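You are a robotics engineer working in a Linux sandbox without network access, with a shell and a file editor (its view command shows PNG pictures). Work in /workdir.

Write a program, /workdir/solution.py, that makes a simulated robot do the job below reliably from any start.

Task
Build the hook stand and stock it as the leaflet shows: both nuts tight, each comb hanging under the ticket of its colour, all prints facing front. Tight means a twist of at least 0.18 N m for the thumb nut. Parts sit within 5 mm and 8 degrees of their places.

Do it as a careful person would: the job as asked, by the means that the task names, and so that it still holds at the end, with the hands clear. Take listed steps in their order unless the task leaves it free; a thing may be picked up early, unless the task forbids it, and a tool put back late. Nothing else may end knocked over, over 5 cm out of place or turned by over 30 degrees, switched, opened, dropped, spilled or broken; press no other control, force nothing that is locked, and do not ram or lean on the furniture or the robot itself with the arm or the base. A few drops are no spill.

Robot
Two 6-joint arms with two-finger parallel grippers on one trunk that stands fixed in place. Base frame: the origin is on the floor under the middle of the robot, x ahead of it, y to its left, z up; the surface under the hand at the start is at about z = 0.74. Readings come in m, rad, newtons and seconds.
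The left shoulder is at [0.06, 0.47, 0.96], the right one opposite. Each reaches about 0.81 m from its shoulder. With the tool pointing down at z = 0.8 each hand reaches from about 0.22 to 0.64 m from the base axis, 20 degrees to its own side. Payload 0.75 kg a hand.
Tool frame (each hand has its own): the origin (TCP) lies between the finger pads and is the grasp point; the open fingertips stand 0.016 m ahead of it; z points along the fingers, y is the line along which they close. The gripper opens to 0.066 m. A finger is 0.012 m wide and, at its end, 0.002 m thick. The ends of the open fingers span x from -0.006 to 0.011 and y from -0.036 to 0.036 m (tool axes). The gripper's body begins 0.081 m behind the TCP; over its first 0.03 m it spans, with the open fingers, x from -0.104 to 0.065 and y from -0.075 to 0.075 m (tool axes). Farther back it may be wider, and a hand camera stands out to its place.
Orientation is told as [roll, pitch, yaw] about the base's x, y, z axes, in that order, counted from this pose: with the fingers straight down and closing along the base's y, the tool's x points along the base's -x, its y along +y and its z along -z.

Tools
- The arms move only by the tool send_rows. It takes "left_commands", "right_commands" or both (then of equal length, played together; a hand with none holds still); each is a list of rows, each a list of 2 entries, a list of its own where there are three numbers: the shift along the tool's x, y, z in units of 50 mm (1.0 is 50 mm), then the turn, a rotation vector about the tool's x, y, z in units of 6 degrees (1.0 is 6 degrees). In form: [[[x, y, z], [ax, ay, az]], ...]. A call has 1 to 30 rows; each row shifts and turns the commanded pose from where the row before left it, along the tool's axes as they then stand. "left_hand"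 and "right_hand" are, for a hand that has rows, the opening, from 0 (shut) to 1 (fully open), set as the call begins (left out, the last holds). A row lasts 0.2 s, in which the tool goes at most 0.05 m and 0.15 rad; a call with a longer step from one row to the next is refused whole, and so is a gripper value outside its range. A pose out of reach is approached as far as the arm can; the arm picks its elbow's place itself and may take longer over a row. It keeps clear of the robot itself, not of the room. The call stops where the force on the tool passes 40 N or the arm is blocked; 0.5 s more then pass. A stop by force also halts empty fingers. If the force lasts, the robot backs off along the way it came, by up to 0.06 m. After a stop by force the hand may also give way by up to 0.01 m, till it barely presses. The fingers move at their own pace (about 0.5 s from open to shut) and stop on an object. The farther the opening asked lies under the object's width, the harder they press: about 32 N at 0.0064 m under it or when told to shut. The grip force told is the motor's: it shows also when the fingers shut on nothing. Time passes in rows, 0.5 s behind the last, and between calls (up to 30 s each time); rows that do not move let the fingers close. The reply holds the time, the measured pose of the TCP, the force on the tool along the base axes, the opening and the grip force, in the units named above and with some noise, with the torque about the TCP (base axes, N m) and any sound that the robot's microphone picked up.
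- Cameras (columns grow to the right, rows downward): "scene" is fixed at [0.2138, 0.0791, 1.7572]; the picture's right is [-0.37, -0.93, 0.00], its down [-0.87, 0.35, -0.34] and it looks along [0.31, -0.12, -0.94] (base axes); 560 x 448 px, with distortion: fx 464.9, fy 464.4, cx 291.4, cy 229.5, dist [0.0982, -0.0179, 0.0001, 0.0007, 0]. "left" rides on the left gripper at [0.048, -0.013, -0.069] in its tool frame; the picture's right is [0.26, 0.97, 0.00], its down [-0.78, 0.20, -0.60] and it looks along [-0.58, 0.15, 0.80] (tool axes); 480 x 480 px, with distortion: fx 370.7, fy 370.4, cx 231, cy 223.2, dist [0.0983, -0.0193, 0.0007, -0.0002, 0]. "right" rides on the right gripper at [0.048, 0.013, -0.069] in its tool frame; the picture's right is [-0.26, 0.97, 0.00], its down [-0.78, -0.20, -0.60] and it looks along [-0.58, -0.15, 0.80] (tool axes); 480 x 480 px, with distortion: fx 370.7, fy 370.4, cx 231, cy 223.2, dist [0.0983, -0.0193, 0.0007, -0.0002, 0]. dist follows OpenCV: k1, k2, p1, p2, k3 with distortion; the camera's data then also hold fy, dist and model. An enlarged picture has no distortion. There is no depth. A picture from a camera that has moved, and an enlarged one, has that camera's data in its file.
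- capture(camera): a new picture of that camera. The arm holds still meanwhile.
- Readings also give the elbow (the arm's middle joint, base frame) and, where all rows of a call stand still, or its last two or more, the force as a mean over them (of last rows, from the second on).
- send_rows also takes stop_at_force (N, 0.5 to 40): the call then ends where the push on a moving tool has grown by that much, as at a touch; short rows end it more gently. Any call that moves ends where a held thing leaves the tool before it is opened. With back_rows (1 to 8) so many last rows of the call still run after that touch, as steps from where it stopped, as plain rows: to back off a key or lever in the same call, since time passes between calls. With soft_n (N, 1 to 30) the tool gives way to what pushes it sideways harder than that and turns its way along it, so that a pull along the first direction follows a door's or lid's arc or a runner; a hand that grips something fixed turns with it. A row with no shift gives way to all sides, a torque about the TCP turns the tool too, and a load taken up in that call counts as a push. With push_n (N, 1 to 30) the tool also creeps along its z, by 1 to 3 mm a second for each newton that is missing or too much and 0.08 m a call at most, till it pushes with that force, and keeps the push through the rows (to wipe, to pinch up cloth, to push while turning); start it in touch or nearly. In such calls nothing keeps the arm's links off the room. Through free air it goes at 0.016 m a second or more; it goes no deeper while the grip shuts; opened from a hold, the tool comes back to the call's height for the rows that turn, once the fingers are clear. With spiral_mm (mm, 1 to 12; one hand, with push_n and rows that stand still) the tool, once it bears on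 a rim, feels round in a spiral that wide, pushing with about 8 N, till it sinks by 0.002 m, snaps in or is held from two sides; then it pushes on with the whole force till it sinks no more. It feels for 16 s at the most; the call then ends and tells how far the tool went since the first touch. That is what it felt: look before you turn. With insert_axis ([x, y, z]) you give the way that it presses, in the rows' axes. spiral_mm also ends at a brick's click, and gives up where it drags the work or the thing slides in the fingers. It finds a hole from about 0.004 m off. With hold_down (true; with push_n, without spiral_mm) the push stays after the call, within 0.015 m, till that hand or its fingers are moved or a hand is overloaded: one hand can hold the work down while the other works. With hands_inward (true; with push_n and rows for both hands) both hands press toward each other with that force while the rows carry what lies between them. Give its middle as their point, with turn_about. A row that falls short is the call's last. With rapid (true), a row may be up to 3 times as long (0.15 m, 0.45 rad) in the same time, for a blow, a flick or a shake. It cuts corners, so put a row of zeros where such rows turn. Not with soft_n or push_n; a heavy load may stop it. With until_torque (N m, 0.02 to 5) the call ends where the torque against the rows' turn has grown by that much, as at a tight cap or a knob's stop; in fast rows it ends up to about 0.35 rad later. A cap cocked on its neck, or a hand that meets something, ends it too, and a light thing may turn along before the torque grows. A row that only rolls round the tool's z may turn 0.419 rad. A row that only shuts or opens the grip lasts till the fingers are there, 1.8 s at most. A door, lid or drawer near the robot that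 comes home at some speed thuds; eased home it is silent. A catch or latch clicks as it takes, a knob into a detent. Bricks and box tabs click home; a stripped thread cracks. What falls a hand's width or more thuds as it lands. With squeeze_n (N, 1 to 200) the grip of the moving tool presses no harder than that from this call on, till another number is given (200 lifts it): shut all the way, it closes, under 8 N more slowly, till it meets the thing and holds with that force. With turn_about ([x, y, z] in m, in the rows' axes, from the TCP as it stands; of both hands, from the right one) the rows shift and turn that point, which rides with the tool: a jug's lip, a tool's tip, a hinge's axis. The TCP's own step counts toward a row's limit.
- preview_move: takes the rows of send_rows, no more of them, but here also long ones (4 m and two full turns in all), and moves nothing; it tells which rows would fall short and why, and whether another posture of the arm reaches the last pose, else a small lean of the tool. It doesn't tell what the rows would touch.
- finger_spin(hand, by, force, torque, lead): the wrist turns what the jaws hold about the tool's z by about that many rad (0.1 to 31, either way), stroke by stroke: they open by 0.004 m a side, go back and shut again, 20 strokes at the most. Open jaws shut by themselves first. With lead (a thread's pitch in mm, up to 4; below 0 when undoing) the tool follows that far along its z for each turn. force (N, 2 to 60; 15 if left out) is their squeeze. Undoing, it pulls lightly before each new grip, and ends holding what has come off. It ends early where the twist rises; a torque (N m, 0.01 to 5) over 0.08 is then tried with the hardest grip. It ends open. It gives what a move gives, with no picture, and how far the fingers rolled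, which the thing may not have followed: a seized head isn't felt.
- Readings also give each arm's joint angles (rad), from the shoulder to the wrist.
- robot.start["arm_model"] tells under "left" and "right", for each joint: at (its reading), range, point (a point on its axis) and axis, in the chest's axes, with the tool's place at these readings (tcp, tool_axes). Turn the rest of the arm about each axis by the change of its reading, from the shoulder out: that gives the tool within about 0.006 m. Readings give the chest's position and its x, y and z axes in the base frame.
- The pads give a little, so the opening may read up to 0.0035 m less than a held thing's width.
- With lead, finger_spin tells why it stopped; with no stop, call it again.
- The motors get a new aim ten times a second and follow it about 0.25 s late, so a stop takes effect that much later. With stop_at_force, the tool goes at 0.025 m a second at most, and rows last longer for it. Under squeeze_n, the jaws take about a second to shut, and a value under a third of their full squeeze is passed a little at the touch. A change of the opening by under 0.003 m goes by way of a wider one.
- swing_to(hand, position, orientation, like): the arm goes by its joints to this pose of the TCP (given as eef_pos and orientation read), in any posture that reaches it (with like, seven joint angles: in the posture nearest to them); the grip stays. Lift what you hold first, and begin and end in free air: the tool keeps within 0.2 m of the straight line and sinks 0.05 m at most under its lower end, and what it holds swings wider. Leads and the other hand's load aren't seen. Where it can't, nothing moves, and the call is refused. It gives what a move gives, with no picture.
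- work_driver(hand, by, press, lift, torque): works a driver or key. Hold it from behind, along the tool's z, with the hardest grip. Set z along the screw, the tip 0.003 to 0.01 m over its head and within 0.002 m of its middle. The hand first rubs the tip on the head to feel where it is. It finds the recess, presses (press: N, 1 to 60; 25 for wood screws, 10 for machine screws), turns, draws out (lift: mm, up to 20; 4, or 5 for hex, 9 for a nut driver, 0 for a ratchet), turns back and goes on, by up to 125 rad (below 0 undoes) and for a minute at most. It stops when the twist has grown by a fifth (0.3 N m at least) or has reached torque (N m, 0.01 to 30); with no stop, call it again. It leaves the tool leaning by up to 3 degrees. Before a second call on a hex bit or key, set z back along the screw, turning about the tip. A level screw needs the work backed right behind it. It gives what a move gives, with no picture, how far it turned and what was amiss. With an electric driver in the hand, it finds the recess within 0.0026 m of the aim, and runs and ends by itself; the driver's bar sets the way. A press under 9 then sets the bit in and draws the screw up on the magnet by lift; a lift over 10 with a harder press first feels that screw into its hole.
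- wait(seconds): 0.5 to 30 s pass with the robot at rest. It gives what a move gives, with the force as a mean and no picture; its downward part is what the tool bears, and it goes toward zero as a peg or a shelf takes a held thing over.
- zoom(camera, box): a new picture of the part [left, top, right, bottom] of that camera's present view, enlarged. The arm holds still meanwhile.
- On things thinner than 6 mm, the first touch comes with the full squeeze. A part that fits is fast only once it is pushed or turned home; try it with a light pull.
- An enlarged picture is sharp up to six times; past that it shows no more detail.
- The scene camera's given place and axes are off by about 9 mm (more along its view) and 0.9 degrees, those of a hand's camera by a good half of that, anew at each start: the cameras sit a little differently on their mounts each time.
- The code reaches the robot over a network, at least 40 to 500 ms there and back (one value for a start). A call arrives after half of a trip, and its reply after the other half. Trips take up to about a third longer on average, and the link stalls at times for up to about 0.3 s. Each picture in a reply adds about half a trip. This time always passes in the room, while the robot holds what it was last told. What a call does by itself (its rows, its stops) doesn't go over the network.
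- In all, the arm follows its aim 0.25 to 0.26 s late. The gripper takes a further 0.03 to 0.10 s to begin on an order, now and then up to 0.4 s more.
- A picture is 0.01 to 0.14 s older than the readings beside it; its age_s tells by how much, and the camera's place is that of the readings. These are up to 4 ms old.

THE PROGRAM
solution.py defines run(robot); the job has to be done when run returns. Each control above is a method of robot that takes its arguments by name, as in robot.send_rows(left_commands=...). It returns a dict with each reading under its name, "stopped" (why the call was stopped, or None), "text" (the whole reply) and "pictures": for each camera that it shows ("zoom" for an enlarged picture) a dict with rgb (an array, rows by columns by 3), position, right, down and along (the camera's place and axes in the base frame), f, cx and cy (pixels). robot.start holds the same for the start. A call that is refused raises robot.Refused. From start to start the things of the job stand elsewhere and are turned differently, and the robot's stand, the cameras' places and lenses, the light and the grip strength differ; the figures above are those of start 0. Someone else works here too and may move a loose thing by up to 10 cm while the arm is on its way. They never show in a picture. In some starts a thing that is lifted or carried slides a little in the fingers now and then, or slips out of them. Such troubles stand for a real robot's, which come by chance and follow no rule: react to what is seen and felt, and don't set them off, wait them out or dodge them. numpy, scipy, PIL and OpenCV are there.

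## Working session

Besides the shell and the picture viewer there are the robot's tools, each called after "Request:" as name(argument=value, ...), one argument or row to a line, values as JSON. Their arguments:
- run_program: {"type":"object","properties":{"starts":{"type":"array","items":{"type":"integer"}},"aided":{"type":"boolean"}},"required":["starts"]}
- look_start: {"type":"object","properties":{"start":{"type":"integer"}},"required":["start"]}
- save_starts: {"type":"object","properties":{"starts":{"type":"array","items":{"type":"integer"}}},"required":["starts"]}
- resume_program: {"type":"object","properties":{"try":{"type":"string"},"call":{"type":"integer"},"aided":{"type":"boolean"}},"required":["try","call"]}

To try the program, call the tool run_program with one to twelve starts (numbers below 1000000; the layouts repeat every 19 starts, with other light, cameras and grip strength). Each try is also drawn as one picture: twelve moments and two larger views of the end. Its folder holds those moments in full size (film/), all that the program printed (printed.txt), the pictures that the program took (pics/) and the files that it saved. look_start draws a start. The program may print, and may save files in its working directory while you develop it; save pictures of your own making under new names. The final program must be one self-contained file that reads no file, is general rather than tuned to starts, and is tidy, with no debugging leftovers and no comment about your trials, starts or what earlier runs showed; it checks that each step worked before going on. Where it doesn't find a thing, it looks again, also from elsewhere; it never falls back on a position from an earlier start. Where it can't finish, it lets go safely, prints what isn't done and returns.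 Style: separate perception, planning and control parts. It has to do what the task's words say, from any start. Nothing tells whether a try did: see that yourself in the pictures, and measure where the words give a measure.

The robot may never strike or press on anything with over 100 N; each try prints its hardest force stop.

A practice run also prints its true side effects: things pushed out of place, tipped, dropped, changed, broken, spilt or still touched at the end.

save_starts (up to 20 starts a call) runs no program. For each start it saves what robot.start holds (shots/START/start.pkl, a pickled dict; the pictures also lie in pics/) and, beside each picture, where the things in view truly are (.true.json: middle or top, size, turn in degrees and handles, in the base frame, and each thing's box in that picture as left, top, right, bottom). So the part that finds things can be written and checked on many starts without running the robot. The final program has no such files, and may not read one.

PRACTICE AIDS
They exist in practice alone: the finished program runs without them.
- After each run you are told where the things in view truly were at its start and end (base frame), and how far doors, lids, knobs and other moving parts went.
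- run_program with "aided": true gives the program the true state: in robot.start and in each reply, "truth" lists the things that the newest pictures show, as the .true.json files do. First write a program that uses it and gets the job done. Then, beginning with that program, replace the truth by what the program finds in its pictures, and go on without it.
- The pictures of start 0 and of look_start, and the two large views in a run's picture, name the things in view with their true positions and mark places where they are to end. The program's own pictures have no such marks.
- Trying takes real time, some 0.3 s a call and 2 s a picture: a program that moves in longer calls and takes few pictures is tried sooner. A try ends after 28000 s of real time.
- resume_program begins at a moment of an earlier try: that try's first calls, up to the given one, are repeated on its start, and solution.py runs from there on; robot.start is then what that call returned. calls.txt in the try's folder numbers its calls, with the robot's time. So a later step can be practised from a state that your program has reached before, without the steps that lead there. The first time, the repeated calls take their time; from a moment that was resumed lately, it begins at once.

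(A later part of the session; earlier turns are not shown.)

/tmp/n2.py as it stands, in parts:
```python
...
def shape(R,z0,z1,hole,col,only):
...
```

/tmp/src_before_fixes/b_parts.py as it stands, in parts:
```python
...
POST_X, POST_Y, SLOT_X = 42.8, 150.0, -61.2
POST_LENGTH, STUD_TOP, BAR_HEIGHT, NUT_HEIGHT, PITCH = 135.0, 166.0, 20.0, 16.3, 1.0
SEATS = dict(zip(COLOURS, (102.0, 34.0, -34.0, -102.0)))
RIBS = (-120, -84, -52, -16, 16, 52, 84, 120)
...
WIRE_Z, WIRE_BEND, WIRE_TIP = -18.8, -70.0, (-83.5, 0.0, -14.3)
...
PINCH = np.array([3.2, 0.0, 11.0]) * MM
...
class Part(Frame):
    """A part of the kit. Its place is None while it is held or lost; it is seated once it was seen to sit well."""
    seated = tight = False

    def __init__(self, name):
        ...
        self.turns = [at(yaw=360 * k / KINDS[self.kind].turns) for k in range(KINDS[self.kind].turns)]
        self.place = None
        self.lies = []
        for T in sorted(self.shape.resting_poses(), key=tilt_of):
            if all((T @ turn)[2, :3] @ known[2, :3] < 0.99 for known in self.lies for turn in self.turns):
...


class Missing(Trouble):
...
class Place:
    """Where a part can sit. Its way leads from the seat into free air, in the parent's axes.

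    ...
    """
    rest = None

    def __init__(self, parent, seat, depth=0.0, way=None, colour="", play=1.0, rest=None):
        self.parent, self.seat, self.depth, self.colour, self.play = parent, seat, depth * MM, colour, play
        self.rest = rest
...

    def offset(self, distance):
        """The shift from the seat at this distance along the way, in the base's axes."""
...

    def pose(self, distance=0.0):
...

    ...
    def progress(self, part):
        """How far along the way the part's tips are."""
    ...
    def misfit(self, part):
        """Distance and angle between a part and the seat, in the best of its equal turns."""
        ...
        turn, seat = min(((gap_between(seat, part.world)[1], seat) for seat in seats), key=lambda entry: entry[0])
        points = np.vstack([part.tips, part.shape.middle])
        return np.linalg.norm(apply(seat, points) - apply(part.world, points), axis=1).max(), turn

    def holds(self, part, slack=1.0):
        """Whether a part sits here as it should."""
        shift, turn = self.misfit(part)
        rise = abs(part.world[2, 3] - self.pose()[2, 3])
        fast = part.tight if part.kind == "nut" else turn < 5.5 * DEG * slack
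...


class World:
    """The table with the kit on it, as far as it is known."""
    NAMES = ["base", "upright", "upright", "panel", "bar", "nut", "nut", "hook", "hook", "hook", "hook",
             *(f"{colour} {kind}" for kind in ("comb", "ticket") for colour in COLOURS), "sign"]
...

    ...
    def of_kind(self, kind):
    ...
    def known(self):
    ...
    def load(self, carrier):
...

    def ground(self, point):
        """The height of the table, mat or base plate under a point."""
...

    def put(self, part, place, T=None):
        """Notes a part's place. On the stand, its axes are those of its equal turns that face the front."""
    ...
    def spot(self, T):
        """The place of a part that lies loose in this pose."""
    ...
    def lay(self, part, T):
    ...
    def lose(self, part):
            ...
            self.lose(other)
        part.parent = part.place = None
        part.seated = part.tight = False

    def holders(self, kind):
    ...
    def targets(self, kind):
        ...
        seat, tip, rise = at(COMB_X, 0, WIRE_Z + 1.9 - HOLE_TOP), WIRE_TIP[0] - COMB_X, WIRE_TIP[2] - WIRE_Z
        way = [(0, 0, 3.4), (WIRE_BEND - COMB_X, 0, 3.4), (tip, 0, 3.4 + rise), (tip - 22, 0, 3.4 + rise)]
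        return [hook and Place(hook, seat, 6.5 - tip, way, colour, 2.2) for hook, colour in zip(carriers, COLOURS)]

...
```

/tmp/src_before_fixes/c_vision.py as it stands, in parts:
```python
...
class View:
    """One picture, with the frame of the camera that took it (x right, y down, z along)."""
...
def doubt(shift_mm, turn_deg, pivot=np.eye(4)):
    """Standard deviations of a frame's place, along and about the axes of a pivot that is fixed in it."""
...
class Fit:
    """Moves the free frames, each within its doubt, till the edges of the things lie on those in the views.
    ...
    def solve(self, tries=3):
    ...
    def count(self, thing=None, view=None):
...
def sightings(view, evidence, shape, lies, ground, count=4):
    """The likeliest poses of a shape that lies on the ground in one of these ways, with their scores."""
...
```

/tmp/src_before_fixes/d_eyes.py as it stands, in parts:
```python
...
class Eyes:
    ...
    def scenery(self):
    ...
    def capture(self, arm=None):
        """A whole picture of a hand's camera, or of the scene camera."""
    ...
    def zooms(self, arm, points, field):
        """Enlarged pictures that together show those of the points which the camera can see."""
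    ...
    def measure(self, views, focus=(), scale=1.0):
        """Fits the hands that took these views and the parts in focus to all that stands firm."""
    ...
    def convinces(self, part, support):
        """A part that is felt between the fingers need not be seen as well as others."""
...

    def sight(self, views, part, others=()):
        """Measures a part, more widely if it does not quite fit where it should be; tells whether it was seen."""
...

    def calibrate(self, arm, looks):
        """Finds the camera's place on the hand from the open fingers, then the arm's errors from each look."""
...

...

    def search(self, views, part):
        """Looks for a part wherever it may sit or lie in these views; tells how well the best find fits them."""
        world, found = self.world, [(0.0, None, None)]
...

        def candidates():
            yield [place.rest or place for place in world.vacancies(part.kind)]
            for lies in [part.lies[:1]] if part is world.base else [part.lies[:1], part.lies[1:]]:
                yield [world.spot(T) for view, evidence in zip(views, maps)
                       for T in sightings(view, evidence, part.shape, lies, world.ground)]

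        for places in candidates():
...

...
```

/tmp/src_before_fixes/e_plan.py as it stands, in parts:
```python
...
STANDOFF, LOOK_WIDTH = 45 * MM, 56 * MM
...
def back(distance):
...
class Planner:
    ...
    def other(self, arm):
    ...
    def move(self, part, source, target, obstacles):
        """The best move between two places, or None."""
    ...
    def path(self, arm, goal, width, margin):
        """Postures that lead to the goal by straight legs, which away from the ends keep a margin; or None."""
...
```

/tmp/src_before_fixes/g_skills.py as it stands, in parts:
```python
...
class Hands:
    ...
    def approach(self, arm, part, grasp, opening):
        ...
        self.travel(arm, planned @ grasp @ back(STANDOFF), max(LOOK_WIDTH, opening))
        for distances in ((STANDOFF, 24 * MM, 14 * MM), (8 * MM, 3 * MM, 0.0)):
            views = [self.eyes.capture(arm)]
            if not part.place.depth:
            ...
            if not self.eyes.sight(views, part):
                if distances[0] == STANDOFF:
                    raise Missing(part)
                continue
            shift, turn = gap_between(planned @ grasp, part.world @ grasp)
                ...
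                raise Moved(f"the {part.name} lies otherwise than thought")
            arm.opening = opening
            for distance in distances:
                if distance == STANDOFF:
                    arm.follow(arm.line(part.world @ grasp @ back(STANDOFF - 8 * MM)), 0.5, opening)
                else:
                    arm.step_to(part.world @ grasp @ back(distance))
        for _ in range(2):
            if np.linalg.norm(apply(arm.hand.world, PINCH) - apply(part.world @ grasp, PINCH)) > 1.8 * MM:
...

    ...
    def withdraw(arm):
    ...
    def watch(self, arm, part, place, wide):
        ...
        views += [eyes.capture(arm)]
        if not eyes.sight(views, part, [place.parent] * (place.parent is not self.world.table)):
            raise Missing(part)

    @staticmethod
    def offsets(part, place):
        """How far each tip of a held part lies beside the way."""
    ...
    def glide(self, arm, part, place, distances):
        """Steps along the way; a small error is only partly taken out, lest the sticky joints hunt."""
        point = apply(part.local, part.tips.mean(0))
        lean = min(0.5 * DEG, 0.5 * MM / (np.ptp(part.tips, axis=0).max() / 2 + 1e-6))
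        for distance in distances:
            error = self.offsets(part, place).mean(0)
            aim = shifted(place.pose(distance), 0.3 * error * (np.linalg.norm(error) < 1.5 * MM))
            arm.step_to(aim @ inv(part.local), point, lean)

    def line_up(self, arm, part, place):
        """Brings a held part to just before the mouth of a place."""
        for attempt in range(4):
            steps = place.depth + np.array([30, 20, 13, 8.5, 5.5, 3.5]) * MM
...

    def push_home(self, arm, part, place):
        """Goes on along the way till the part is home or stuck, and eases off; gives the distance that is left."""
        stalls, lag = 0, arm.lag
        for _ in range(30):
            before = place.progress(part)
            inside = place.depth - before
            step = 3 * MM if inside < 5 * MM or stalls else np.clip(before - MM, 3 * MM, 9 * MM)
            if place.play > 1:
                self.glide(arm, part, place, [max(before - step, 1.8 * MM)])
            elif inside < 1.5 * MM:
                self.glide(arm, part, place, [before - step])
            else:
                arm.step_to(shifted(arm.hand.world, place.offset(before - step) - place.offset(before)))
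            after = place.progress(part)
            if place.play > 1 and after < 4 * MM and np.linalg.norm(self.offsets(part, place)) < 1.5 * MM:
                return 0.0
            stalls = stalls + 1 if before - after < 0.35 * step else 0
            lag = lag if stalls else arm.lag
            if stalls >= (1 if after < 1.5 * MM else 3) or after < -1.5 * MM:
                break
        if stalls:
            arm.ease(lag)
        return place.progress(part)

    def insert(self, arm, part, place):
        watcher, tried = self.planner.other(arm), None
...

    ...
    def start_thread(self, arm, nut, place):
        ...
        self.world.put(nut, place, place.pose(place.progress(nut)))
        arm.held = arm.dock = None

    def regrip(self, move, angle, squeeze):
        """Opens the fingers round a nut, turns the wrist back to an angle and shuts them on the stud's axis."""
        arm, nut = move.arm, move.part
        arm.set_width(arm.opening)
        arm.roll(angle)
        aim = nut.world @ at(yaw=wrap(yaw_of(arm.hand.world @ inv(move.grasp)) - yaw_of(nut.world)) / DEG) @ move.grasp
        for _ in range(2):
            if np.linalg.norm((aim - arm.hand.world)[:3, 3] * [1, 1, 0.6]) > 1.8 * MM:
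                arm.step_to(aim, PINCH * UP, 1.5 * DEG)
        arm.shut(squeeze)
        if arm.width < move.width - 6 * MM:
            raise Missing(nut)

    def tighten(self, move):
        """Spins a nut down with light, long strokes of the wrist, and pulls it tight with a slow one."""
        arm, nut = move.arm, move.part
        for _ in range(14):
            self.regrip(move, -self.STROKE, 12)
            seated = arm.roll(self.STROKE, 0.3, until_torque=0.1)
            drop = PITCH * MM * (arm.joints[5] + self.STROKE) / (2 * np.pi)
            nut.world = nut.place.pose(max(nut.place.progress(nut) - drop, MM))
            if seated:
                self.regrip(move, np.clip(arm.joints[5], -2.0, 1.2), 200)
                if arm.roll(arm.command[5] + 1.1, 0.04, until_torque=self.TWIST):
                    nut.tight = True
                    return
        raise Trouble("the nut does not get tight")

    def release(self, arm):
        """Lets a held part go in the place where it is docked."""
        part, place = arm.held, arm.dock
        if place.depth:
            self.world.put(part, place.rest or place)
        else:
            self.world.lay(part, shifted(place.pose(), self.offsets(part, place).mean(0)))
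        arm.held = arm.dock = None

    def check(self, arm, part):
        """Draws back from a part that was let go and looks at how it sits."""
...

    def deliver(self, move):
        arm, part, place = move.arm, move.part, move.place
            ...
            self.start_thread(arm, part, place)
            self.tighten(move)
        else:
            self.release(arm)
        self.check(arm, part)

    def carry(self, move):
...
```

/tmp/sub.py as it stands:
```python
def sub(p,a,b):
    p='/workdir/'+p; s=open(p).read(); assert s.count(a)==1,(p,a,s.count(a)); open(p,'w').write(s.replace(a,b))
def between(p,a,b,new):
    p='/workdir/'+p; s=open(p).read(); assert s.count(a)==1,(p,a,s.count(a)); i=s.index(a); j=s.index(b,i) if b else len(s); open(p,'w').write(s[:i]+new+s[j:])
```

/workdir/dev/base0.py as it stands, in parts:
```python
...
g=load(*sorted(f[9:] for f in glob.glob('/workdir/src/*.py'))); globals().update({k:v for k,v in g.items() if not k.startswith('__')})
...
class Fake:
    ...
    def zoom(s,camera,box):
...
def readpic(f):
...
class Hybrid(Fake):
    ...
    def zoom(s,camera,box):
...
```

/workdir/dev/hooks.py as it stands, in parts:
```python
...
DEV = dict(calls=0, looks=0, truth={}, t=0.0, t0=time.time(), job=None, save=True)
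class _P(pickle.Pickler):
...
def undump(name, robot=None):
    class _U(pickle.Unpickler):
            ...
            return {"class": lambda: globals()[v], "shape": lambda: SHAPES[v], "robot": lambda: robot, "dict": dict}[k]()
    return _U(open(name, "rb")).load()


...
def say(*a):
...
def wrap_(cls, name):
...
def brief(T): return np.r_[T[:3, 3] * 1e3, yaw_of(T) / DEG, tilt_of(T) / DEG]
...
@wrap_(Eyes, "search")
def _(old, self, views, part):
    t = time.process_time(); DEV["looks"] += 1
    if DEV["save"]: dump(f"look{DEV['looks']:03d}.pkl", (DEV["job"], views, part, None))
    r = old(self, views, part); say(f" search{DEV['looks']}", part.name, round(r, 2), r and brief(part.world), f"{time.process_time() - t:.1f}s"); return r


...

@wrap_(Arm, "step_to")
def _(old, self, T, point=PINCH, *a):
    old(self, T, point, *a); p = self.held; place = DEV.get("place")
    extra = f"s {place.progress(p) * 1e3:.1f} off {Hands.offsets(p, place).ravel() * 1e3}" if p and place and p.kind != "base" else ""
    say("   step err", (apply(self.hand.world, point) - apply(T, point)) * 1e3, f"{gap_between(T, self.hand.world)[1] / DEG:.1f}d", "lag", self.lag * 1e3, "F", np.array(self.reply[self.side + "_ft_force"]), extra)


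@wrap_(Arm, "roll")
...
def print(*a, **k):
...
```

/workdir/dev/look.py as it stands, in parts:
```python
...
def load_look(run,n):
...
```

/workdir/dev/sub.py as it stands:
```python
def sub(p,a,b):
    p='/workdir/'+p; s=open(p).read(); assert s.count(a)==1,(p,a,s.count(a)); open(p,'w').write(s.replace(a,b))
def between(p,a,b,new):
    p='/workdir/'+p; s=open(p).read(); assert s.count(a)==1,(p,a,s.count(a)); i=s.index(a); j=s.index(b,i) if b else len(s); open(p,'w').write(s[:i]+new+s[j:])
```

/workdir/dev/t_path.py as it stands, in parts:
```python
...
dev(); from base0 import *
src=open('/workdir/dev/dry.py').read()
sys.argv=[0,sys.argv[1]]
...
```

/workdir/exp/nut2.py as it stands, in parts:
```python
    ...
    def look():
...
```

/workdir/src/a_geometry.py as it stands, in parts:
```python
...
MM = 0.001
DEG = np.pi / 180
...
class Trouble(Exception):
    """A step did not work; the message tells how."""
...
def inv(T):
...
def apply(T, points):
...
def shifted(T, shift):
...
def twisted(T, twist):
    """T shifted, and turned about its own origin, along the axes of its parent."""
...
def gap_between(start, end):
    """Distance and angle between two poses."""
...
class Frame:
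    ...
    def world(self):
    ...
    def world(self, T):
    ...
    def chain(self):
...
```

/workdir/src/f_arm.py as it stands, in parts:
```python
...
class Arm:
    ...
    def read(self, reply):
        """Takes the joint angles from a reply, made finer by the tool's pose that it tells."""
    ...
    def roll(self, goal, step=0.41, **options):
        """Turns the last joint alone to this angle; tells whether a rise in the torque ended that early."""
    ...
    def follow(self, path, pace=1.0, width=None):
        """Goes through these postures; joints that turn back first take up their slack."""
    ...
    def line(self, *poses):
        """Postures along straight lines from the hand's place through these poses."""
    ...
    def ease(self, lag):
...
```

```bash
cd /workdir; cat > /tmp/e2.py <<'EOF'
import sys; sys.path.insert(0,'/workdir/dev')
from sub import *
G='src/g_skills.py'; B='src/b_parts.py'; D='src/d_eyes.py'; E='src/e_plan.py'; H='src/h_job.py'
# ---- skills
sub(G,'''        for distances in ((STANDOFF, 24 * MM, 14 * MM), (8 * MM, 3 * MM, 0.0)):
''','''        for distances in ((24 * MM, 14 * MM), (8 * MM, 3 * MM, 0.0)):
''')
sub(G,'''                if distances[0] == STANDOFF:
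                    raise Missing(part)
''','''                if not arm.opening:
                    raise Missing(part)
''')
sub(G,'''            arm.opening = opening
            for distance in distances:
                if distance == STANDOFF:
                    arm.follow(arm.line(part.world @ grasp @ back(STANDOFF - 8 * MM)), 0.5, opening)
                else:
                    arm.step_to(part.world @ grasp @ back(distance))
''','''            if not arm.opening:
                arm.opening = opening
                arm.follow(arm.line(part.world @ grasp @ back(STANDOFF - 8 * MM)), 0.5, opening)
            arm.creep(part.world @ grasp @ back(distance) for distance in distances)
''')
between(G,'''        lean = min(0.5 * DEG, 0.5 * MM''','    def line_up','''        lean = min(0.5 * DEG, 0.5 * MM / (np.ptp(part.tips, axis=0).max() / 2 + 1e-6))

        def aim(distance):
            error = self.offsets(part, place).mean(0)
            return shifted(place.pose(distance), 0.2 * error * (np.linalg.norm(error) < 1.5 * MM)) @ inv(part.local)

        arm.creep(map(aim, distances), point, lean)

''')
between(G,'''        stalls, lag = 0, arm.lag
''','    def insert','''        stalls, lag = 0, arm.lag
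        for _ in range(30):
            before = place.progress(part)
            inside = place.depth - before
            step = 3 * MM * (1 + stalls) if inside < 5 * MM or stalls else np.clip(before - MM, 3 * MM, 9 * MM)
            if place.play > 1:
                self.glide(arm, part, place, [max(before - step, 2.4 * MM)])
            elif inside < 1.5 * MM:
                self.glide(arm, part, place, [before - step])
            else:
                arm.step_to(shifted(arm.hand.world, place.offset(before - step) - place.offset(before)))
            after = place.progress(part)
            if place.play > 1 and after < 4.4 * MM and np.linalg.norm(self.offsets(part, place)) < 1.6 * MM:
                return 0.0
            stalls = stalls + 1 if before - after < MM else 0
            lag = lag if stalls else arm.lag
            if stalls >= (1 if after < 1.5 * MM else 3) or after < -1.5 * MM:
                break
        if stalls:
            arm.ease(lag)
        return place.progress(part)

''')
between(G,'''        arm, nut = move.arm, move.part
        for _ in range(14):''','    def deliver','''        arm, nut = move.arm, move.part
        for _ in range(14):
            self.regrip(move, -self.STROKE, 12)
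            binds = arm.roll(self.STROKE, 0.3, until_torque=0.1)
            turns = (arm.joints[5] + self.STROKE) / (2 * np.pi)
            nut.spun += turns
            nut.world = nut.place.pose(max(nut.place.progress(nut) - turns * PITCH * MM, MM))
            if binds:
                self.regrip(move, np.clip(arm.joints[5], -2.0, 1.2), 200)
                if arm.roll(arm.command[5] + 1.1, 0.04, until_torque=self.TWIST):
                    break
        else:
            raise Trouble("the nut does not get tight")
        if nut.spun < THREAD_TURNS - 1.7 and nut.place.progress(nut) > 2.5 * MM:
            raise Trouble("the nut binds before it is down")
        nut.world, nut.seated = nut.place.pose(), True
        self.withdraw(arm)

    def release(self, arm):
        """Lets a held part go in the place where it is docked, draws back and looks at how it sits."""
        eyes, part, place, held_at = self.eyes, arm.held, arm.dock, arm.held.world
        if place.depth:
            self.world.put(part, place.rest or place)
        else:
            self.world.lay(part, shifted(place.pose(), self.offsets(part, place).mean(0)))
        arm.held = arm.dock = None
        self.withdraw(arm)
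        points = apply(part.world, np.vstack([part.shape.middle, part.tips]))
        views = eyes.zooms(None, points, eyes.FIELD) + [eyes.capture(arm)]
        views += eyes.zooms(self.planner.other(arm), points, eyes.FIELD) if place.depth else []
        if not eyes.sight(views, part, or_at=held_at):
            raise Missing(part)
        part.seated = part.place.holds(part)

''')
sub(G,'''            self.release(arm)
        self.check(arm, part)
''','''            self.release(arm)
''')
sub(G,'''            self.tighten(move)
            self.check(arm, part)
''','''            part.spun -= self.STROKE / np.pi
            self.tighten(move)
''')
sub(G,'''                self.release(arm)
                self.check(arm, part)
''','''                self.release(arm)
''')
sub(G,'''        arm.held = arm.dock = None

    def regrip''','''        arm.held, arm.dock, nut.spun = None, None, 0.0

    def regrip''')
sub(G,'''        if not eyes.sight(views, part, [place.parent] * (place.parent is not self.world.table)):
            raise Missing(part)
''','''        if not eyes.sight(views, part, [place.parent] * (place.parent is not self.world.table)):
            raise Missing(part)
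''')
# ---- parts
sub(B,'''POST_LENGTH, STUD_TOP, BAR_HEIGHT, NUT_HEIGHT, PITCH = 135.0, 166.0, 20.0, 16.3, 1.0
''','''POST_LENGTH, STUD_TOP, BAR_HEIGHT = 135.0, 166.0, 20.0
NUT_HEIGHT, PITCH, THREAD_TURNS = 16.3, 1.0, 6.2
''')
sub(B,'''    """A part of the kit. Its place is None while it is held or lost; it is seated once it was seen to sit well."""
    seated = tight = False
''','''    """A part of the kit. Its place is None while it is held or lost.

    It is seated once it was seen to sit well; a nut, once it was spun down by some turns and felt to be tight.
    """
''')
sub(B,'''        self.place = None
        self.lies = []
''','''        self.place, self.seated, self.spun = None, False, 0.0
        self.lies = []
''')
sub(B,'''    """
    rest = None

''','''    """

''')
sub(B,'''        points = np.vstack([part.tips, part.shape.middle])
        return np.linalg''','''        points = part.tips if part.kind == "comb" else np.vstack([part.tips, part.shape.middle])
        return np.linalg''')
between(B,'''        shift, turn = self.misfit(part)
''','\n\nclass World','''        if part.kind == "nut":
            return part.seated
        shift, turn = self.misfit(part)
        rise = abs(part.world[2, 3] - self.pose()[2, 3])
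        return bool(shift < 4.0 * MM * slack and rise < 2.5 * MM * slack and turn < 6 * DEG * slack)
''')
sub(B,'''    def ground(self, point):''','''    def burden(self, part):
        """The parts that have to come off before this one can be taken out."""
        above = {"upright": "bar", "panel": "bar", "bar": "nut"}.get(part.kind) if part.parent is self.base else None
        return self.load(part) + [other for other in self.of_kind(above) if self.on_stand(other)]

    def on_stand(self, part):
        return self.base in part.chain()[1:]

    def ground(self, point):''')
sub(B,'''        part.parent = part.place = None
        part.seated = part.tight = False
''','''        part.parent, part.place, part.seated = None, None, False
''')
sub(B,'''        way = [(0, 0, 3.4), (WIRE_BEND''','''        way = [(-3, 0, 3.4), (WIRE_BEND''')
sub(B,'''Place(hook, seat, 6.5 - tip, way, colour, 2.2)''','''Place(hook, seat, 4.6 - tip, way, colour, 2.2)''')
EOF
python3 /tmp/e2.py; grep -n "tight" src/*.py dev/hooks.py dev/dry.py
```

```text
src/b_parts.py:177:    It is seated once it was seen to sit well; a nut, once it was spun down by some turns and felt to be tight.
src/e_plan.py:367:        tight = [min(self.posture(arm, end, width).clearance(obstacles) - MM, 0) for end in ends]
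src/e_plan.py:368:        if tight[1] < -5 * MM:
src/e_plan.py:380:                                      for least, mark in zip(tight, marks)))
src/g_skills.py:15:        """Takes an arm to a posture. The other arm makes way if it has to; a tight way is the last resort."""
src/g_skills.py:251:    def tighten(self, move):
src/g_skills.py:252:        """Spins a nut down with light, long strokes of the wrist, and pulls it tight with a slow one."""
src/g_skills.py:265:            raise Trouble("the nut does not get tight")
src/g_skills.py:297:            self.tighten(move)
src/g_skills.py:309:            self.tighten(move)
```

```bash
cd /workdir; cat > /tmp/e3.py <<'EOF'
import sys; sys.path.insert(0,'/workdir/dev')
from sub import *
G='src/g_skills.py'; B='src/b_parts.py'; D='src/d_eyes.py'; E='src/e_plan.py'; H='src/h_job.py'
between(G,'    def tighten(self, move):','    def release','''    def tighten(self, move, least_turns):
        """Spins a nut down with light, long strokes of the wrist, and pulls it tight with a slow one."""
        arm, nut, spun = move.arm, move.part, 0.0
        for _ in range(14):
            self.regrip(move, -self.STROKE, 12)
            binds = arm.roll(self.STROKE, 0.3, until_torque=0.1)
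            turns = (arm.joints[5] + self.STROKE) / (2 * np.pi)
            spun += turns
            nut.world = nut.place.pose(max(nut.place.progress(nut) - turns * PITCH * MM, MM))
            if binds:
                self.regrip(move, np.clip(arm.joints[5], -2.0, 1.2), 200)
                if arm.roll(arm.command[5] + 1.1, 0.04, until_torque=self.TWIST):
                    break
        else:
            raise Trouble("the nut does not get tight")
        if spun < least_turns:
            raise Trouble("the nut binds before it is down")
        nut.world, nut.seated = nut.place.pose(), True
        self.withdraw(arm)

''')
sub(G,'''            part.spun -= self.STROKE / np.pi
            self.tighten(move)
''','''            self.tighten(move, 0.0)
''')
sub(G,'''            self.tighten(move)
''','''            self.tighten(move, 0.7 * THREAD_TURNS)
''')
sub(G,'arm.held, arm.dock, nut.spun = None, None, 0.0','arm.held = arm.dock = None')
sub(B,'self.place, self.seated, self.spun = None, False, 0.0','self.place, self.seated = None, False')
sub(B,'a nut, once it was spun down by some turns and felt to be tight.','a nut, once it was felt to be tight.')
# ---- eyes
between(D,'    def sight(self, views','    def calibrate(self','''    def sight(self, views, part, others=(), or_at=None):
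        """Measures a part; if it does not quite fit where it should be, more widely and from another pose as well.

        Tells whether the part was seen.
        """
        trials = [(part.local, others, 1.0), (part.local, (), 3.5)]
        trials += [] if or_at is None else [(inv(part.parent.world) @ or_at, (), 3.5)]
        best, local = -1.0, None
        for part.local, also, scale in trials:
            support = self.measure(views, [part, *also], scale).seen[part]
            if support > best + 0.06:
                best, local = support, part.local
            if best >= self.SURE:
                break
        part.local = local
        return self.convinces(part, best)

    def follow_base(self, views):
        """Fits the base with all that it carries to views of the scene camera, from near and then from afar."""
        base, start = self.world.base, self.world.base.local
        stand = [part for part in self.world.known() if base in part.chain()]
        for shift, turn in ((3, 1), (15, 4), (35, 8)):
            base.local = start
            fit = Fit(views, stand, self.scenery(), {base: doubt((shift, shift, 0.2), (0.1, 0.1, turn))}).solve()
            if fit.count(base) > 40 and min(fit.support(base), fit.support()) > self.SURE:
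                self.world.lay(base, base.world)
                return True
        if self.search(views, base) < self.SURE:
            self.world.lay(base, self.world.table.world @ start)
            return False
        return True

''')
EOF
python3 /tmp/e3.py; cd dev; cat look.py; grep -n "TROUBLE\|truth hook stand base" ../runs/031_start26/log.txt | head -20; grep -n "TROUBLE\|truth hook stand base" ../runs/031_start20/log.txt | tail -20
```

```text
"""python3 dev/look.py RUN N [N...]: redo measurement N and draw it"""
from base0 import *
globals().update({k:v for k,v in dev().items() if k[:2]!='__'})
def load_look(run,n):
    d=sorted(glob.glob(f'/workdir/runs/{run}*'))[0]
    job,views,focus,scale=undump(f'{d}/look{int(n):03d}.pkl'); DEV['job']=job
    return job,views,focus,scale
if __name__=='__main__':
    ims=[]
    for n in sys.argv[2:]:
        job,views,focus,scale=load_look(sys.argv[1],n)
        if scale is None:
            job.eyes.search(views,focus); fit=Fit(views,job.world.things()[1:],job.eyes.scenery(),{v.camera:doubt(1e-3,1e-3) for v in views}); fit.refine((1,))
        else: fit=job.eyes.measure(views,focus,scale)
        ims+=[draw(v,fit.edges) for v in views]
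    sheet(ims,'pics/a.png',min(4,len(ims)) if len(ims)!=6 else 3)
120:[142 221s 253r]   truth hook stand base [553.  23. 762.] 93.0 0 moved 9
122:[143 222s 254r]   truth hook stand base [534.  18. 762.] 93.0 0 moved 20
124:[144 224s 256r]   truth hook stand base [518.  15. 762.] 93.0 0 moved 16
126:[145 225s 257r]   truth hook stand base [503.  12. 762.] 93.0 0 moved 15
128:[146 226s 258r]   truth hook stand base [488.   8. 762.] 93.0 0 moved 16
130:[147 228s 259r]   truth hook stand base [473.   5. 762.] 93.0 0 moved 15
132:[148 229s 260r]   truth hook stand base [458.   2. 762.] 93.0 0 moved 15
134:[149 230s 262r]   truth hook stand base [443.  -2. 762.] 93.0 0 moved 16
136:[150 232s 263r]   truth hook stand base [427.  -5. 762.] 93.0 0 moved 16
138:[151 233s 264r]   truth hook stand base [424.  -6. 762.] 90.0 0 moved 3
141:[153 237s 268r]   truth hook stand base [426.  -4. 762.] 79.0 0 moved 3
144:[155 241s 271r]   truth hook stand base [425.  -2. 762.] 67.0 0 moved 2
146:[156 243s 272r]   truth hook stand base [427.  -4. 762.] 63.0 0 moved 3
148:[157 244s 274r]   truth hook stand base [429.  -4. 762.] 59.0 0 moved 2
151:[159 248s 277r]   truth hook stand base [429.  -2. 762.] 49.0 0 moved 2
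169:[177 279s 301r]   truth hook stand base [420. -50. 762.] 10.0 0 moved 49
172:[179 279s 304r] TROUBLE Missing('the base is not where it should be') ['move_base:2607', 'slide:2258', 'grip:2245', 'approach:2228']
199:[210 326s 344r]   truth hook stand base [422. -42. 762.] 9.0 0 moved 8
201:[211 328s 346r]   truth hook stand base [426. -22. 762.] 10.0 0 moved 20
203:[212 329s 347r]   truth hook stand base [429.  -6. 762.] 9.0 0 moved 4
99:[116 173s 203r]   truth hook stand base [ 455. -112.  762.] -89.0 0 moved 9
101:[117 174s 204r]   truth hook stand base [ 440. -106.  762.] -89.0 0 moved 16
103:[118 176s 205r]   truth hook stand base [ 426. -100.  762.] -90.0 0 moved 15
105:[119 177s 207r]   truth hook stand base [412. -95. 762.] -90.0 0 moved 15
107:[120 178s 208r]   truth hook stand base [399. -90. 762.] -90.0 0 moved 14
109:[121 179s 209r]   truth hook stand base [386. -86. 762.] -90.0 0 moved 14
531:[486 735s 716r]   truth hook stand base [375. -77. 768.] -84.0 5 moved 15
537:[487 737s 717r]   truth hook stand base [377. -76. 773.] -84.0 10 moved 5
544:[488 738s 718r] TROUBLE Trouble('something is in the way of the left hand') ['carry:2614', 'carry:2483', 'regrip:2424', 'step_to:2156']
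547:[490 740s 720r]   truth hook stand base [372. -77. 762.] -84.0 0 moved 12
652:[582 968s 947r] TROUBLE Trouble('no upright can be brought to its place') ['work:2686', 'stepping:2950', 'advance:2665', 'fill:2637']
656:[585 968s 949r] TROUBLE Trouble('no upright can be brought to its place') ['work:2686', 'stepping:2950', 'advance:2665', 'fill:2637']
```

```bash
cd /workdir; cat > /tmp/e4.py <<'EOF'
import sys; sys.path.insert(0,'/workdir/dev')
from sub import *
sub('dev/hooks.py','''@wrap_(Arm, "step_to")
def _(old, self, T, point=PINCH, *a):
    old(self, T, point, *a); p''','''@wrap_(Arm, "step_to")
def _(old, self, T, point=PINCH, *a):
    r = old(self, T, point, *a); p''')
sub('dev/hooks.py','''np.array(self.reply[self.side + "_ft_force"]), extra)
''','''np.array(self.reply[self.side + "_ft_force"]), extra)
    return r
''')
sub('dev/hooks.py','''    return _U(open(name, "rb")).load()
''','''    r = _U(open(name, "rb")).load()
    for a in (r[0] if isinstance(r, tuple) else r).arms:
        if "lead" in a.__dict__: del a.__dict__["lead"]; a.sense, a.lag_variance = np.zeros(6), 1e-4
    return r
''')
EOF
python3 /tmp/e4.py; cat dev/base0.py; cat > dev/t_stand.py <<'EOF'
from look import *
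import io,contextlib
DEV['save']=False
for run in sys.argv[1:]:
  n=len(glob.glob(f'/workdir/runs/{run}/look*.pkl')); out=[]
  for k in range(1,n+1,2):
    job,views,focus,scale=load_look(run,k)
    if scale!=1.0 or any(v.image is None for v in views): continue
    g['say']=lambda *a:None
    fit=job.eyes.measure(views,focus,scale); w=job.world
    st=[p for p in fit.seen if w.base in p.chain() and p.place]; c=sum(fit.count(p) for p in st)
    s=sum(fit.count(p)*fit.seen[p] for p in st)/max(c,1)
    par=focus[1] if len(focus)>1 else None
    out.append((s,c,k,par and (par.name,round(fit.seen[par],2),fit.count(par))))
  print(run,len(out),'lowest stand',[(round(s,2),c,k) for s,c,k,_ in sorted(o for o in out if o[1]>30)[:6]],'parents',sorted([(o[3][1],o[3][2],o[3][0],o[2]) for o in out if o[3]])[:5],flush=True)
EOF
cd dev; (timeout 500 python3 t_stand.py 031_start26 031_start24 > /tmp/o1.txt 2>&1 &  timeout 500 python3 t_stand.py 031_start27 031_start31 > /tmp/o2.txt 2>&1; wait); cat /tmp/o1.txt /tmp/o2.txt
```

```text
import sys,glob; sys.path.insert(0,'/workdir/dev')
from common import *
from sheet import sheet
g=load(*sorted(f[9:] for f in glob.glob('/workdir/src/*.py'))); globals().update({k:v for k,v in g.items() if not k.startswith('__')})
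np.set_printoptions(precision=2,suppress=True,linewidth=200)
U=np.array([1e3,1e3,1e3,57.3,57.3,57.3])
OFF=[(0,0),(-.1,-.1),(0,0),(0,-.1),(-.1,.05),(-.05,0),(-.1,0),(-.05,0),(-.05,.1),(-.1,.05),(-.05,.1),(-.05,0),(0,.05),(-.05,.05),(-.05,.1),(0,-.05),(-.05,-.1),(-.05,0),(-.05,.05)]
class Fake:
    Refused=ZeroDivisionError
    def __init__(s,n): s.start=pickle.load(open(f'/workdir/shots/{n}/start.pkl','rb')); s.truth=json.load(open(f'/workdir/shots/{n}/pics/000_scene.true.json'))['things']
    def capture(s,camera): return {'pictures':{camera:s.start['pictures'][camera]}}
    def zoom(s,camera,box):
        p=dict(s.start['pictures'][camera]); v=View(p,None); k=v.size[0]/(box[2]-box[0])
        f=p['f']*k; lo=v.flats(np.array([(box[0]+box[2])/2,(box[1]+box[3])/2])); c=v.size/2-lo*f
        G=np.stack(np.meshgrid(*map(np.arange,v.size)),-1); im=cv2.remap(p['rgb'],np.float32(v.pixels((G-c)/f)),None,cv2.INTER_CUBIC)
        q={k:p[k] for k in('position','right','down','along')}; q.update(rgb=im,f=f,cx=c[0],cy=c[1]); return {'pictures':{'zoom':q}}
class Replay:
    """pictures of a run, in order"""
    Refused=Exception
    def __init__(s,run):
        s.dir=f'/workdir/runs/{run}'; s.start=pickle.load(open(f'/workdir/shots/{int(run.split("start")[1])%19}/start.pkl','rb')); s.files=[f for f in sorted(glob.glob(s.dir+'/pics/*.png')) if '/000_' not in f]
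    def capture(s,**k):
        f=s.files.pop(0); p=json.load(open(f[:-4]+'.json')); p['rgb']=cv2.imread(f)[...,::-1]; return {'pictures':{'x':p},'text':''}
    zoom=capture
def dev():
    exec(compile(open('/workdir/dev/hooks.py').read(),'hooks','exec'),g); globals().update({k:v for k,v in g.items() if not k.startswith('__')}); g['DEV']['save']=False; g['print']=g['_print']; globals()['print']=g['_print']
    np.set_printoptions(precision=2,suppress=True,linewidth=200); return g
def draw(view,edges,scale=1):
    view.rgb=np.uint8(view.image.clip(0,255)); return overlay(g,view,edges,scale)
def readpic(f):
    p=json.load(open(f[:-4]+'.json')); p['rgb']=cv2.imread(f)[...,::-1]; return p
class Hybrid(Fake):
    """the survey pictures of a run; further zooms are cut from the best of them"""
    def __init__(s,run):
        n=int(run.split('start')[1]); Fake.__init__(s,n%19); d=f'/workdir/runs/{run}/pics/'
        s.start['pictures']['scene']=readpic(d+'000_scene.png')
        s.files=[f for f in sorted(glob.glob(d+'*.png')) if '/000_' not in f][:4]; s.pics=[readpic(f) for f in s.files]; s.k=0
    def capture(s,camera): s.k=1; return {'pictures':{camera:s.pics[0]},'text':''}
    def zoom(s,camera,box):
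        if s.k<4: s.k+=1; return {'pictures':{'zoom':s.pics[s.k-1]},'text':''}
        v=View(s.pics[0],None); k=v.size[0]/(box[2]-box[0]); f=s.pics[0]['f']*k; lo=v.flats(np.array([(box[0]+box[2])/2,(box[1]+box[3])/2])); c=v.size/2-lo*f
        p=min(s.pics[1:],key=lambda p:np.abs(View(p,None).pixels(lo)-v.size/2).max()); u=View(p,None)
        G=np.stack(np.meshgrid(*map(np.arange,v.size)),-1); im=cv2.remap(p['rgb'],np.float32(u.pixels((G-c)/f)),None,cv2.INTER_CUBIC)
        q={k:p[k] for k in('position','right','down','along')}; q.update(rgb=im,f=f,cx=c[0],cy=c[1]); return {'pictures':{'zoom':q},'text':''}
031_start26 85 lowest stand [(0.49, 41, 83), (0.52, 38, 159), (0.53, 811, 181), (0.53, 1068, 105), (0.55, 506, 131), (0.56, 37, 93)] parents [(0.47, 187, 'upright', 69), (0.5, 114, 'hook', 125), (0.51, 167, 'hook', 105), (0.54, 266, 'hook', 99), (0.56, 183, 'hook', 117)]
031_start24 29 lowest stand [(0.57, 611, 41), (0.57, 607, 35), (0.57, 605, 33), (0.58, 69, 5), (0.6, 935, 65), (0.61, 71, 37)] parents [(0.57, 605, 'base', 33), (0.57, 607, 'base', 35), (0.57, 611, 'base', 41), (0.67, 637, 'base', 65), (0.7, 379, 'base', 63)]
031_start27 68 lowest stand [(0.52, 253, 107), (0.56, 2008, 129), (0.57, 281, 155), (0.58, 175, 117), (0.6, 1336, 127), (0.6, 2602, 157)] parents [(0.21, 324, 'hook', 129), (0.52, 278, 'hook', 127), (0.55, 540, 'bar', 83), (0.58, 760, 'bar', 97), (0.59, 550, 'bar', 99)]
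031_start31 80 lowest stand [(0.56, 866, 127), (0.57, 1333, 169), (0.57, 1683, 105), (0.57, 109, 139), (0.57, 1617, 149), (0.59, 500, 29)] parents [(0.39, 66, 'upright', 87), (0.39, 94, 'upright', 89), (0.43, 71, 'upright', 81), (0.46, 240, 'hook', 127), (0.48, 633, 'bar', 105)]
```

```bash
cd /workdir; cat > /tmp/e5.py <<'EOF'
import sys; sys.path.insert(0,'/workdir/dev')
from sub import *
G='src/g_skills.py'; B='src/b_parts.py'; D='src/d_eyes.py'; E='src/e_plan.py'; H='src/h_job.py'
between(D,'    def sight(self, views','    def calibrate(self','''    def sight(self, views, part, carrier=None, or_at=None):
        """Measures a part, and what is to carry it; tells whether the part was seen.

        If it does not quite fit where it should be, it is sought more widely, and round another pose as well.
        """
        starts = [part.local] + ([] if or_at is None else [inv(part.parent.world) @ or_at])
        fit = self.measure(views, [part] + [carrier] * (carrier is not None))
        stand = [other for other in fit.seen if other is not part and self.world.base in other.chain()]
        for group, least in ((stand, 0.3), ([carrier] * (carrier is not None), 0.2)):
            counts = [fit.count(other) for other in group]
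            if sum(counts) > 100 and np.average([fit.seen[other] for other in group], weights=counts) < least:
                raise Missing(self.world.base if group is stand else carrier)
        best, local = fit.seen[part], part.local
        for part.local in starts:
            if best < self.SURE and (support := self.measure(views, [part], 3.5).seen[part]) > best + 0.06:
                best, local = support, part.local
        part.local = local
        return self.convinces(part, best)

    def follow_base(self):
        """Fits the base with all that it carries to the scene camera's picture; tells whether it was found."""
        base, start = self.world.base, self.world.base.local
        views = self.zooms(None, [base.world[:3, 3]], 0.56)
        stand = [part for part in self.world.known() if base in part.chain()]
        for shift, turn in ((3, 1), (12, 3), (35, 8)):
            fit = Fit(views, stand, self.scenery(), {base: doubt((shift, shift, 0.2), (0.1, 0.1, turn))}).solve()
            if fit.count(base) > 60 and fit.support(base) > self.SURE:
                self.world.lay(base, base.world)
                return True
            base.local = start
        return False

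''')
sub(G,'eyes.sight(views, part, [place.parent] * (place.parent is not self.world.table))','eyes.sight(views, part, None if place.parent is self.world.table else place.parent)')
EOF
python3 /tmp/e5.py; grep -n "sight\|absent" runs/031_start27/log.txt | head -3; grep -n "CARRY\|look.*x1.0.*zoom.*zoom.*zoom" runs/031_start27/log.txt | tail -5 | cut -c1-200; tail -12 runs/031_start27/log.txt | cut -c1-250;  tail -30 runs/031_start20/log.txt | cut -c1-250
```

```text
1313:[1144 1724s 2012r] CARRY green ticket left cost 0.00 width 3 open [20.8 20.8] from [411.5 327.  746.    0.6   0. ] to [420.6 163.7 911.    0.4   0.3] depth 11 z [  0.   0. -10.] [ -0.  -0. -10.] 
1370:[1187 1785s 2085r] CARRY sign left cost 0.86 width 4 open [22. 22.] from [331.1 361.1 746.    0.6   0. ] to [316.7  63.9 756.9  -0.1  17.5] depth 6 z [  0.   0. -10.] [ 3.  -0.  -9.5] xz 0.0 stra
1384:[1209 1823s 2122r]  look157 x1.0 361_zoom:0.54/623 362_zoom:0.54/673 363_zoom:0.62/586 364_zoom:0.55/434 365_right:0.56/678 366_left:0.63/399 | sign:0.81/460 base:0.59/1486 | left hand [-0.7  0.1
1391:[1219 1834s 2138r]  look158 x1.0 367_zoom:0.56/653 368_zoom:0.59/669 369_zoom:0.59/575 370_zoom:0.49/404 371_left:0.50/385 | sign:0.80/464 base:0.53/1201 | left hand [ 0.3 -0.7  0.1  0.   0.3 -0.
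1420:[1262 1889s 2213r]  look160 x1.0 375_left:0.64/1334 376_zoom:0.59/702 377_zoom:0.62/1304 378_zoom:0.53/941 379_zoom:0.59/1199 380_zoom:0.52/777 381_right:0.59/1365 382_zoom:0.54/1426 383_zoom:0.5
[1244 1861s 2163r] CHECKPOINT 1244 
[1244 1861s 2164r]   path left 2 0.02 0.3s
[1246 1871s 2169r]   path right 1 0.02 0.1s
[1247 1874s 2174r]   path left 1 0.02 0.2s
[1248 1882s 2178r]   path right 1 0.02 0.2s
[1262 1889s 2213r]  look160 x1.0 375_left:0.64/1334 376_zoom:0.59/702 377_zoom:0.62/1304 378_zoom:0.53/941 379_zoom:0.59/1199 380_zoom:0.52/777 381_right:0.59/1365 382_zoom:0.54/1426 383_zoom:0.57/1397 384_zoom:0.51/913 385_zoom:0.39/664 386_zoom:0.4
[1262 1889s 2213r]   path left 1 0.02 0.2s
[1263 1918s 2223r]   path right 1 0.02 0.2s
[1264 1923s 2226r] CHECKPOINT 1264 
[1264 1923s 2226r] CHECKPOINT 1264 
The stand is built and stocked.
real 2226 cpu 525
[560 922s 910r]   path left 2 0.02 0.3s
[563 928s 915r]  look113 x1.0 174_left:0.73/471 |  | left hand [ 0.4  1.1 -2.9 -0.6 -0.2 -0.2]; base [ 0.2  0.6  0.1  0.  -0.  -0. ] 0.8s
[563 928s 915r]  search114 nut 0.0 0.0 0.2s
[563 928s 916r]   path right 3 0.02 0.5s
[567 937s 921r]  look115 x1.0 175_right:0.64/297 |  | right hand [-0.4  0.3 -0.9  0.  -0.1 -0.1]; base [ 0.3 -0.2  0.  -0.   0.   0.1] 0.6s
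[567 937s 921r]  search116 nut 0.0 0.0 0.2s
[567 937s 922r]   path left 2 0.02 0.3s
[570 944s 926r]  look117 x1.0 176_left:0.71/675 |  | left hand [ 0.3  1.1 -0.1 -0.1  0.1 -0. ]; base [ 0.7  0.4 -0.2 -0.1  0.1  0.1] 0.8s
[570 944s 926r]  search118 nut 0.0 0.0 0.2s
[570 944s 927r]   path left 2 0.02 0.2s
[573 950s 932r]  look119 x1.0 177_left:0.74/541 |  | left hand [ 3.1 -0.3  0.6  0.3  0.  -0.2]; base [-0.2 -0.1  0.   0.  -0.   0. ] 0.7s
[573 950s 932r]  search120 nut 0.0 0.0 0.2s
[573 950s 932r]   path left 1 0.02 0.1s
[575 955s 935r]  look121 x1.0 178_left:0.79/382 |  | left hand [ 2.   1.   0.4 -0.3 -0.2 -0.1] 0.3s
[575 955s 936r]  search122 nut 0.0 0.0 0.2s
[575 955s 936r]   path left 1 0.02 0.1s
[577 958s 938r]  look123 x1.0 179_left:0.72/328 |  | left hand [ 1.3  0.1  0.7 -0.3  0.1 -0.2] 0.4s
[577 958s 938r]  search124 nut 0.0 0.0 0.2s
[577 958s 939r]   path left 1 0.02 0.1s
[578 963s 942r]   path right 1 0.02 0.2s
[582 968s 947r] CHECKPOINT 582 
[582 968s 947r]  route upright None 0.0s
[582 968s 947r] TROUBLE Trouble('no upright can be brought to its place') ['work:2686', 'stepping:2950', 'advance:2665', 'fill:2637']
Mishap: no upright can be brought to its place.
[585 968s 949r] CHECKPOINT 585 
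[585 968s 949r]  route upright None 0.0s
[585 968s 949r] TROUBLE Trouble('no upright can be brought to its place') ['work:2686', 'stepping:2950', 'advance:2665', 'fill:2637']
Mishap: no upright can be brought to its place.
halted at upright call 585
real 949 cpu 217
```

```bash
cd /workdir; cat > dev/t_fb.py <<'EOF'
from look import *
rng=np.random.default_rng(0); import time
def last_overview(run):
    fs=[f for f in sorted(glob.glob(f'/workdir/runs/{run}/pics/*zoom.png'),key=lambda f:int(os.path.basename(f).split('_')[0]))]
    return [f for f in fs if json.load(open(f[:-4]+'.json'))['f']<1000]
import os
for run,st,k in (('031_start20',-1,-2),('031_start24',-1,-2),('031_start29',-1,-2)):
    job=undump(sorted(glob.glob(f'/workdir/runs/{run}/state*.pkl'))[st]); DEV['job']=job; e=job.eyes; b=job.world.base
    f=last_overview(run)[k]; v=View(readpic(f),e.scene_camera); e.zooms=lambda *a:[v]
    print(run,f[-14:],e.follow_base(),brief(b.world),[p.name for p in job.world.known() if job.world.on_stand(p)]); T=b.world; res=[]; t=time.time()
    for i in range(24):
        d=rng.uniform(.005,.1); a=rng.uniform(0,6.28); y=rng.normal()*8
        job.world.lay(b,twisted(T,np.array([d*np.cos(a),d*np.sin(a),0,0,0,y*DEG]))); ok=e.follow_base(); s,r=gap_between(T,b.world)
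        res.append(f"{d*1e3:.0f}/{y:.0f}:"+("ok" if ok and s<.002 else f"WRONG{s*1e3:.0f}" if ok else "no"))
    print(*res,round((time.time()-t)/24,1))
EOF
cd dev; python3 t_fb.py
```

```text
031_start20 s/635_zoom.png True [367.97 -68.39 740.06   6.39   0.36] ['upright', 'panel', 'bar']
66/5:ok 7/3:ok 63/-6:ok 94/0:no 86/-10:ok 22/-3:ok 33/-1:ok 17/3:ok 63/-6:no 98/2:no 70/-1:no 74/3:ok 51/6:no 39/12:no 61/2:ok 90/16:no 13/3:ok 28/5:ok 37/3:ok 81/-5:ok 43/14:ok 60/-2:ok 24/5:ok 15/5:ok 1.1
031_start24 s/545_zoom.png True [380.38   0.72 739.89  -0.51   0.27] ['upright', 'upright', 'panel', 'bar']
47/15:no 100/7:ok 77/2:ok 80/-9:no 73/5:no 74/14:no 6/-3:ok 96/8:ok 90/-11:no 27/8:ok 30/7:ok 93/5:ok 63/-5:no 7/2:ok 93/11:no 11/9:ok 97/1:no 28/-6:ok 17/2:ok 58/-8:ok 32/11:ok 65/11:ok 57/10:no 19/3:ok 1.0
031_start29 s/050_zoom.png True [538.33 100.6  740.39 176.25   0.29] []
9/-3:ok 84/-6:ok 12/1:ok 72/-0:ok 87/-1:WRONG32 46/4:ok 79/-2:WRONG36 87/1:WRONG31 38/7:ok 22/7:ok 68/-1:ok 76/-15:WRONG26 18/-8:ok 21/-3:ok 58/11:WRONG43 55/-16:ok 98/-0:ok 78/-10:ok 35/5:WRONG26 24/-13:ok 96/-4:WRONG11 42/-4:ok 13/18:ok 50/-2:ok 0.4
```

```bash
cd /workdir; cat > /tmp/e6.py <<'EOF'
import sys; sys.path.insert(0,'/workdir/dev')
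from sub import *
G='src/g_skills.py'; B='src/b_parts.py'; D='src/d_eyes.py'; E='src/e_plan.py'; H='src/h_job.py'
between(D,'    def follow_base(self):','    def calibrate(self','''    def follow_base(self):
        """Looks for the base, with all that it carries, round its last place; tells whether it was found."""
        world, base, last = self.world, self.world.base, self.world.base.world
        views = self.zooms(None, [last[:3, 3]], 0.56)
        if self.search(views, base, [world.spot(last)]) > self.SURE and gap_between(last, base.world)[1] < 90 * DEG:
            return True
        world.lay(base, last)
        return False

''')
sub(D,'''    def search(self, views, part):
''','''    def search(self, views, part, likely=()):
''')
sub(D,'''            for lies in [part.lies[:1]] if part is world.base else [part.lies[:1], part.lies[1:]]:
                yield [world.spot(T) for view, evidence in zip(views, maps)
                       for T in sightings(view, evidence, part.shape, lies, world.ground)]
''','''            for lies in [part.lies[:1]] if part is world.base else [part.lies[:1], part.lies[1:]]:
                yield [*likely, *(world.spot(T) for view, evidence in zip(views, maps)
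                                  for T in sightings(view, evidence, part.shape, lies, world.ground))]
''')
sub('dev/hooks.py','''def _(old, self, views, part):
    t = time.process_time(); DEV["looks"] += 1''','''def _(old, self, views, part, *a):
    t = time.process_time(); DEV["looks"] += 1''')
sub('dev/hooks.py','r = old(self, views, part); say(f" search','r = old(self, views, part, *a); say(f" search')
EOF
python3 /tmp/e6.py; cd dev; cat >> t_fb.py <<'EOF'
import re
for run in ('031_start26','031_start27','031_start31','031_start20'):
  L=open(f'/workdir/runs/{run}/log.txt').read().splitlines()
  for i,l in enumerate(L):
    m=re.search(r' look(\d+) x3.0',l)
    if not m: continue
    job,views,focus,scale=load_look(run,m.group(1)); e=job.eyes; b=job.world.base; e.measure(views,focus,scale); e.zooms=lambda *a:views[:1]; T=b.world; res=[]
    for i in range(6):
        d=rng.uniform(.005,.1)*(i>0); a=rng.uniform(0,6.28); y=rng.normal()*8*(i>0)
        job.world.lay(b,twisted(T,np.array([d*np.cos(a),d*np.sin(a),0,0,0,y*DEG]))); ok=e.follow_base(); s,r=gap_between(T,b.world)
        res.append(f"{d*1e3:.0f}/{y:.0f}:"+("ok" if ok and s<.002 else f"WRONG{s*1e3:.0f}" if ok else "no"))
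    print(run,m.group(1),*res,round(SC[-1],2))
EOF
sed -i 's/^import os/import os; SC=[]; _s=Eyes.search; g["say"]=lambda *a:None\ndef s2(*a): SC.append(_s(*a)); return SC[-1]\nEyes.search=s2/; s/range(24)/range(12)/; s/round((time.time()-t)\/24,1)/round((time.time()-t)\/12,1),np.round(SC[-1],2)/' t_fb.py; python3 t_fb.py
```

```text
031_start20 s/635_zoom.png True [368.11 -68.17 740.08   6.22   0.04] ['upright', 'panel', 'bar']
66/5:ok 7/3:ok 63/-6:ok 94/0:ok 86/-10:ok 22/-3:ok 33/-1:ok 17/3:ok 63/-6:ok 98/2:ok 70/-1:ok 74/3:ok 1.9 0.77
031_start24 s/545_zoom.png True [380.05   0.44 740.07  -0.7    0.  ] ['upright', 'upright', 'panel', 'bar']
51/6:ok 39/12:ok 61/2:ok 90/16:ok 13/3:ok 28/5:ok 37/3:ok 81/-5:ok 43/14:ok 60/-2:ok 24/5:ok 15/5:ok 3.5 0.7
031_start29 s/050_zoom.png True [538.33 100.6  740.39 176.25   0.29] []
47/15:ok 100/7:ok 77/2:ok 80/-9:ok 73/5:ok 74/14:ok 6/-3:ok 96/8:ok 90/-11:ok 27/8:ok 30/7:ok 93/5:ok 1.7 0.96
031_start26 29 0/-0:ok 7/2:ok 93/11:ok 11/9:ok 97/1:ok 28/-6:ok 0.91
031_start26 37 0/0:ok 58/-8:ok 32/11:ok 65/11:ok 57/10:ok 19/3:ok 0.86
031_start27 28 0/-0:ok 84/-6:ok 12/1:ok 72/-0:ok 87/-1:ok 46/4:ok 0.94
031_start27 33 0/-0:ok 87/1:ok 38/7:ok 22/7:ok 68/-1:ok 76/-15:ok 0.86
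031_start31 27 0/-0:ok 21/-3:ok 58/11:ok 55/-16:ok 98/-0:ok 78/-10:ok 0.93
031_start31 30 0/0:ok 24/-13:ok 96/-4:ok 42/-4:ok 13/18:ok 50/-2:ok 0.93
031_start31 35 0/-0:ok 12/-1:ok 52/5:ok 35/8:ok 53/-8:ok 60/10:ok 0.88
031_start20 26 0/-0:ok 96/-25:ok 82/-3:ok 92/14:ok 41/20:ok 79/2:ok 0.93
```

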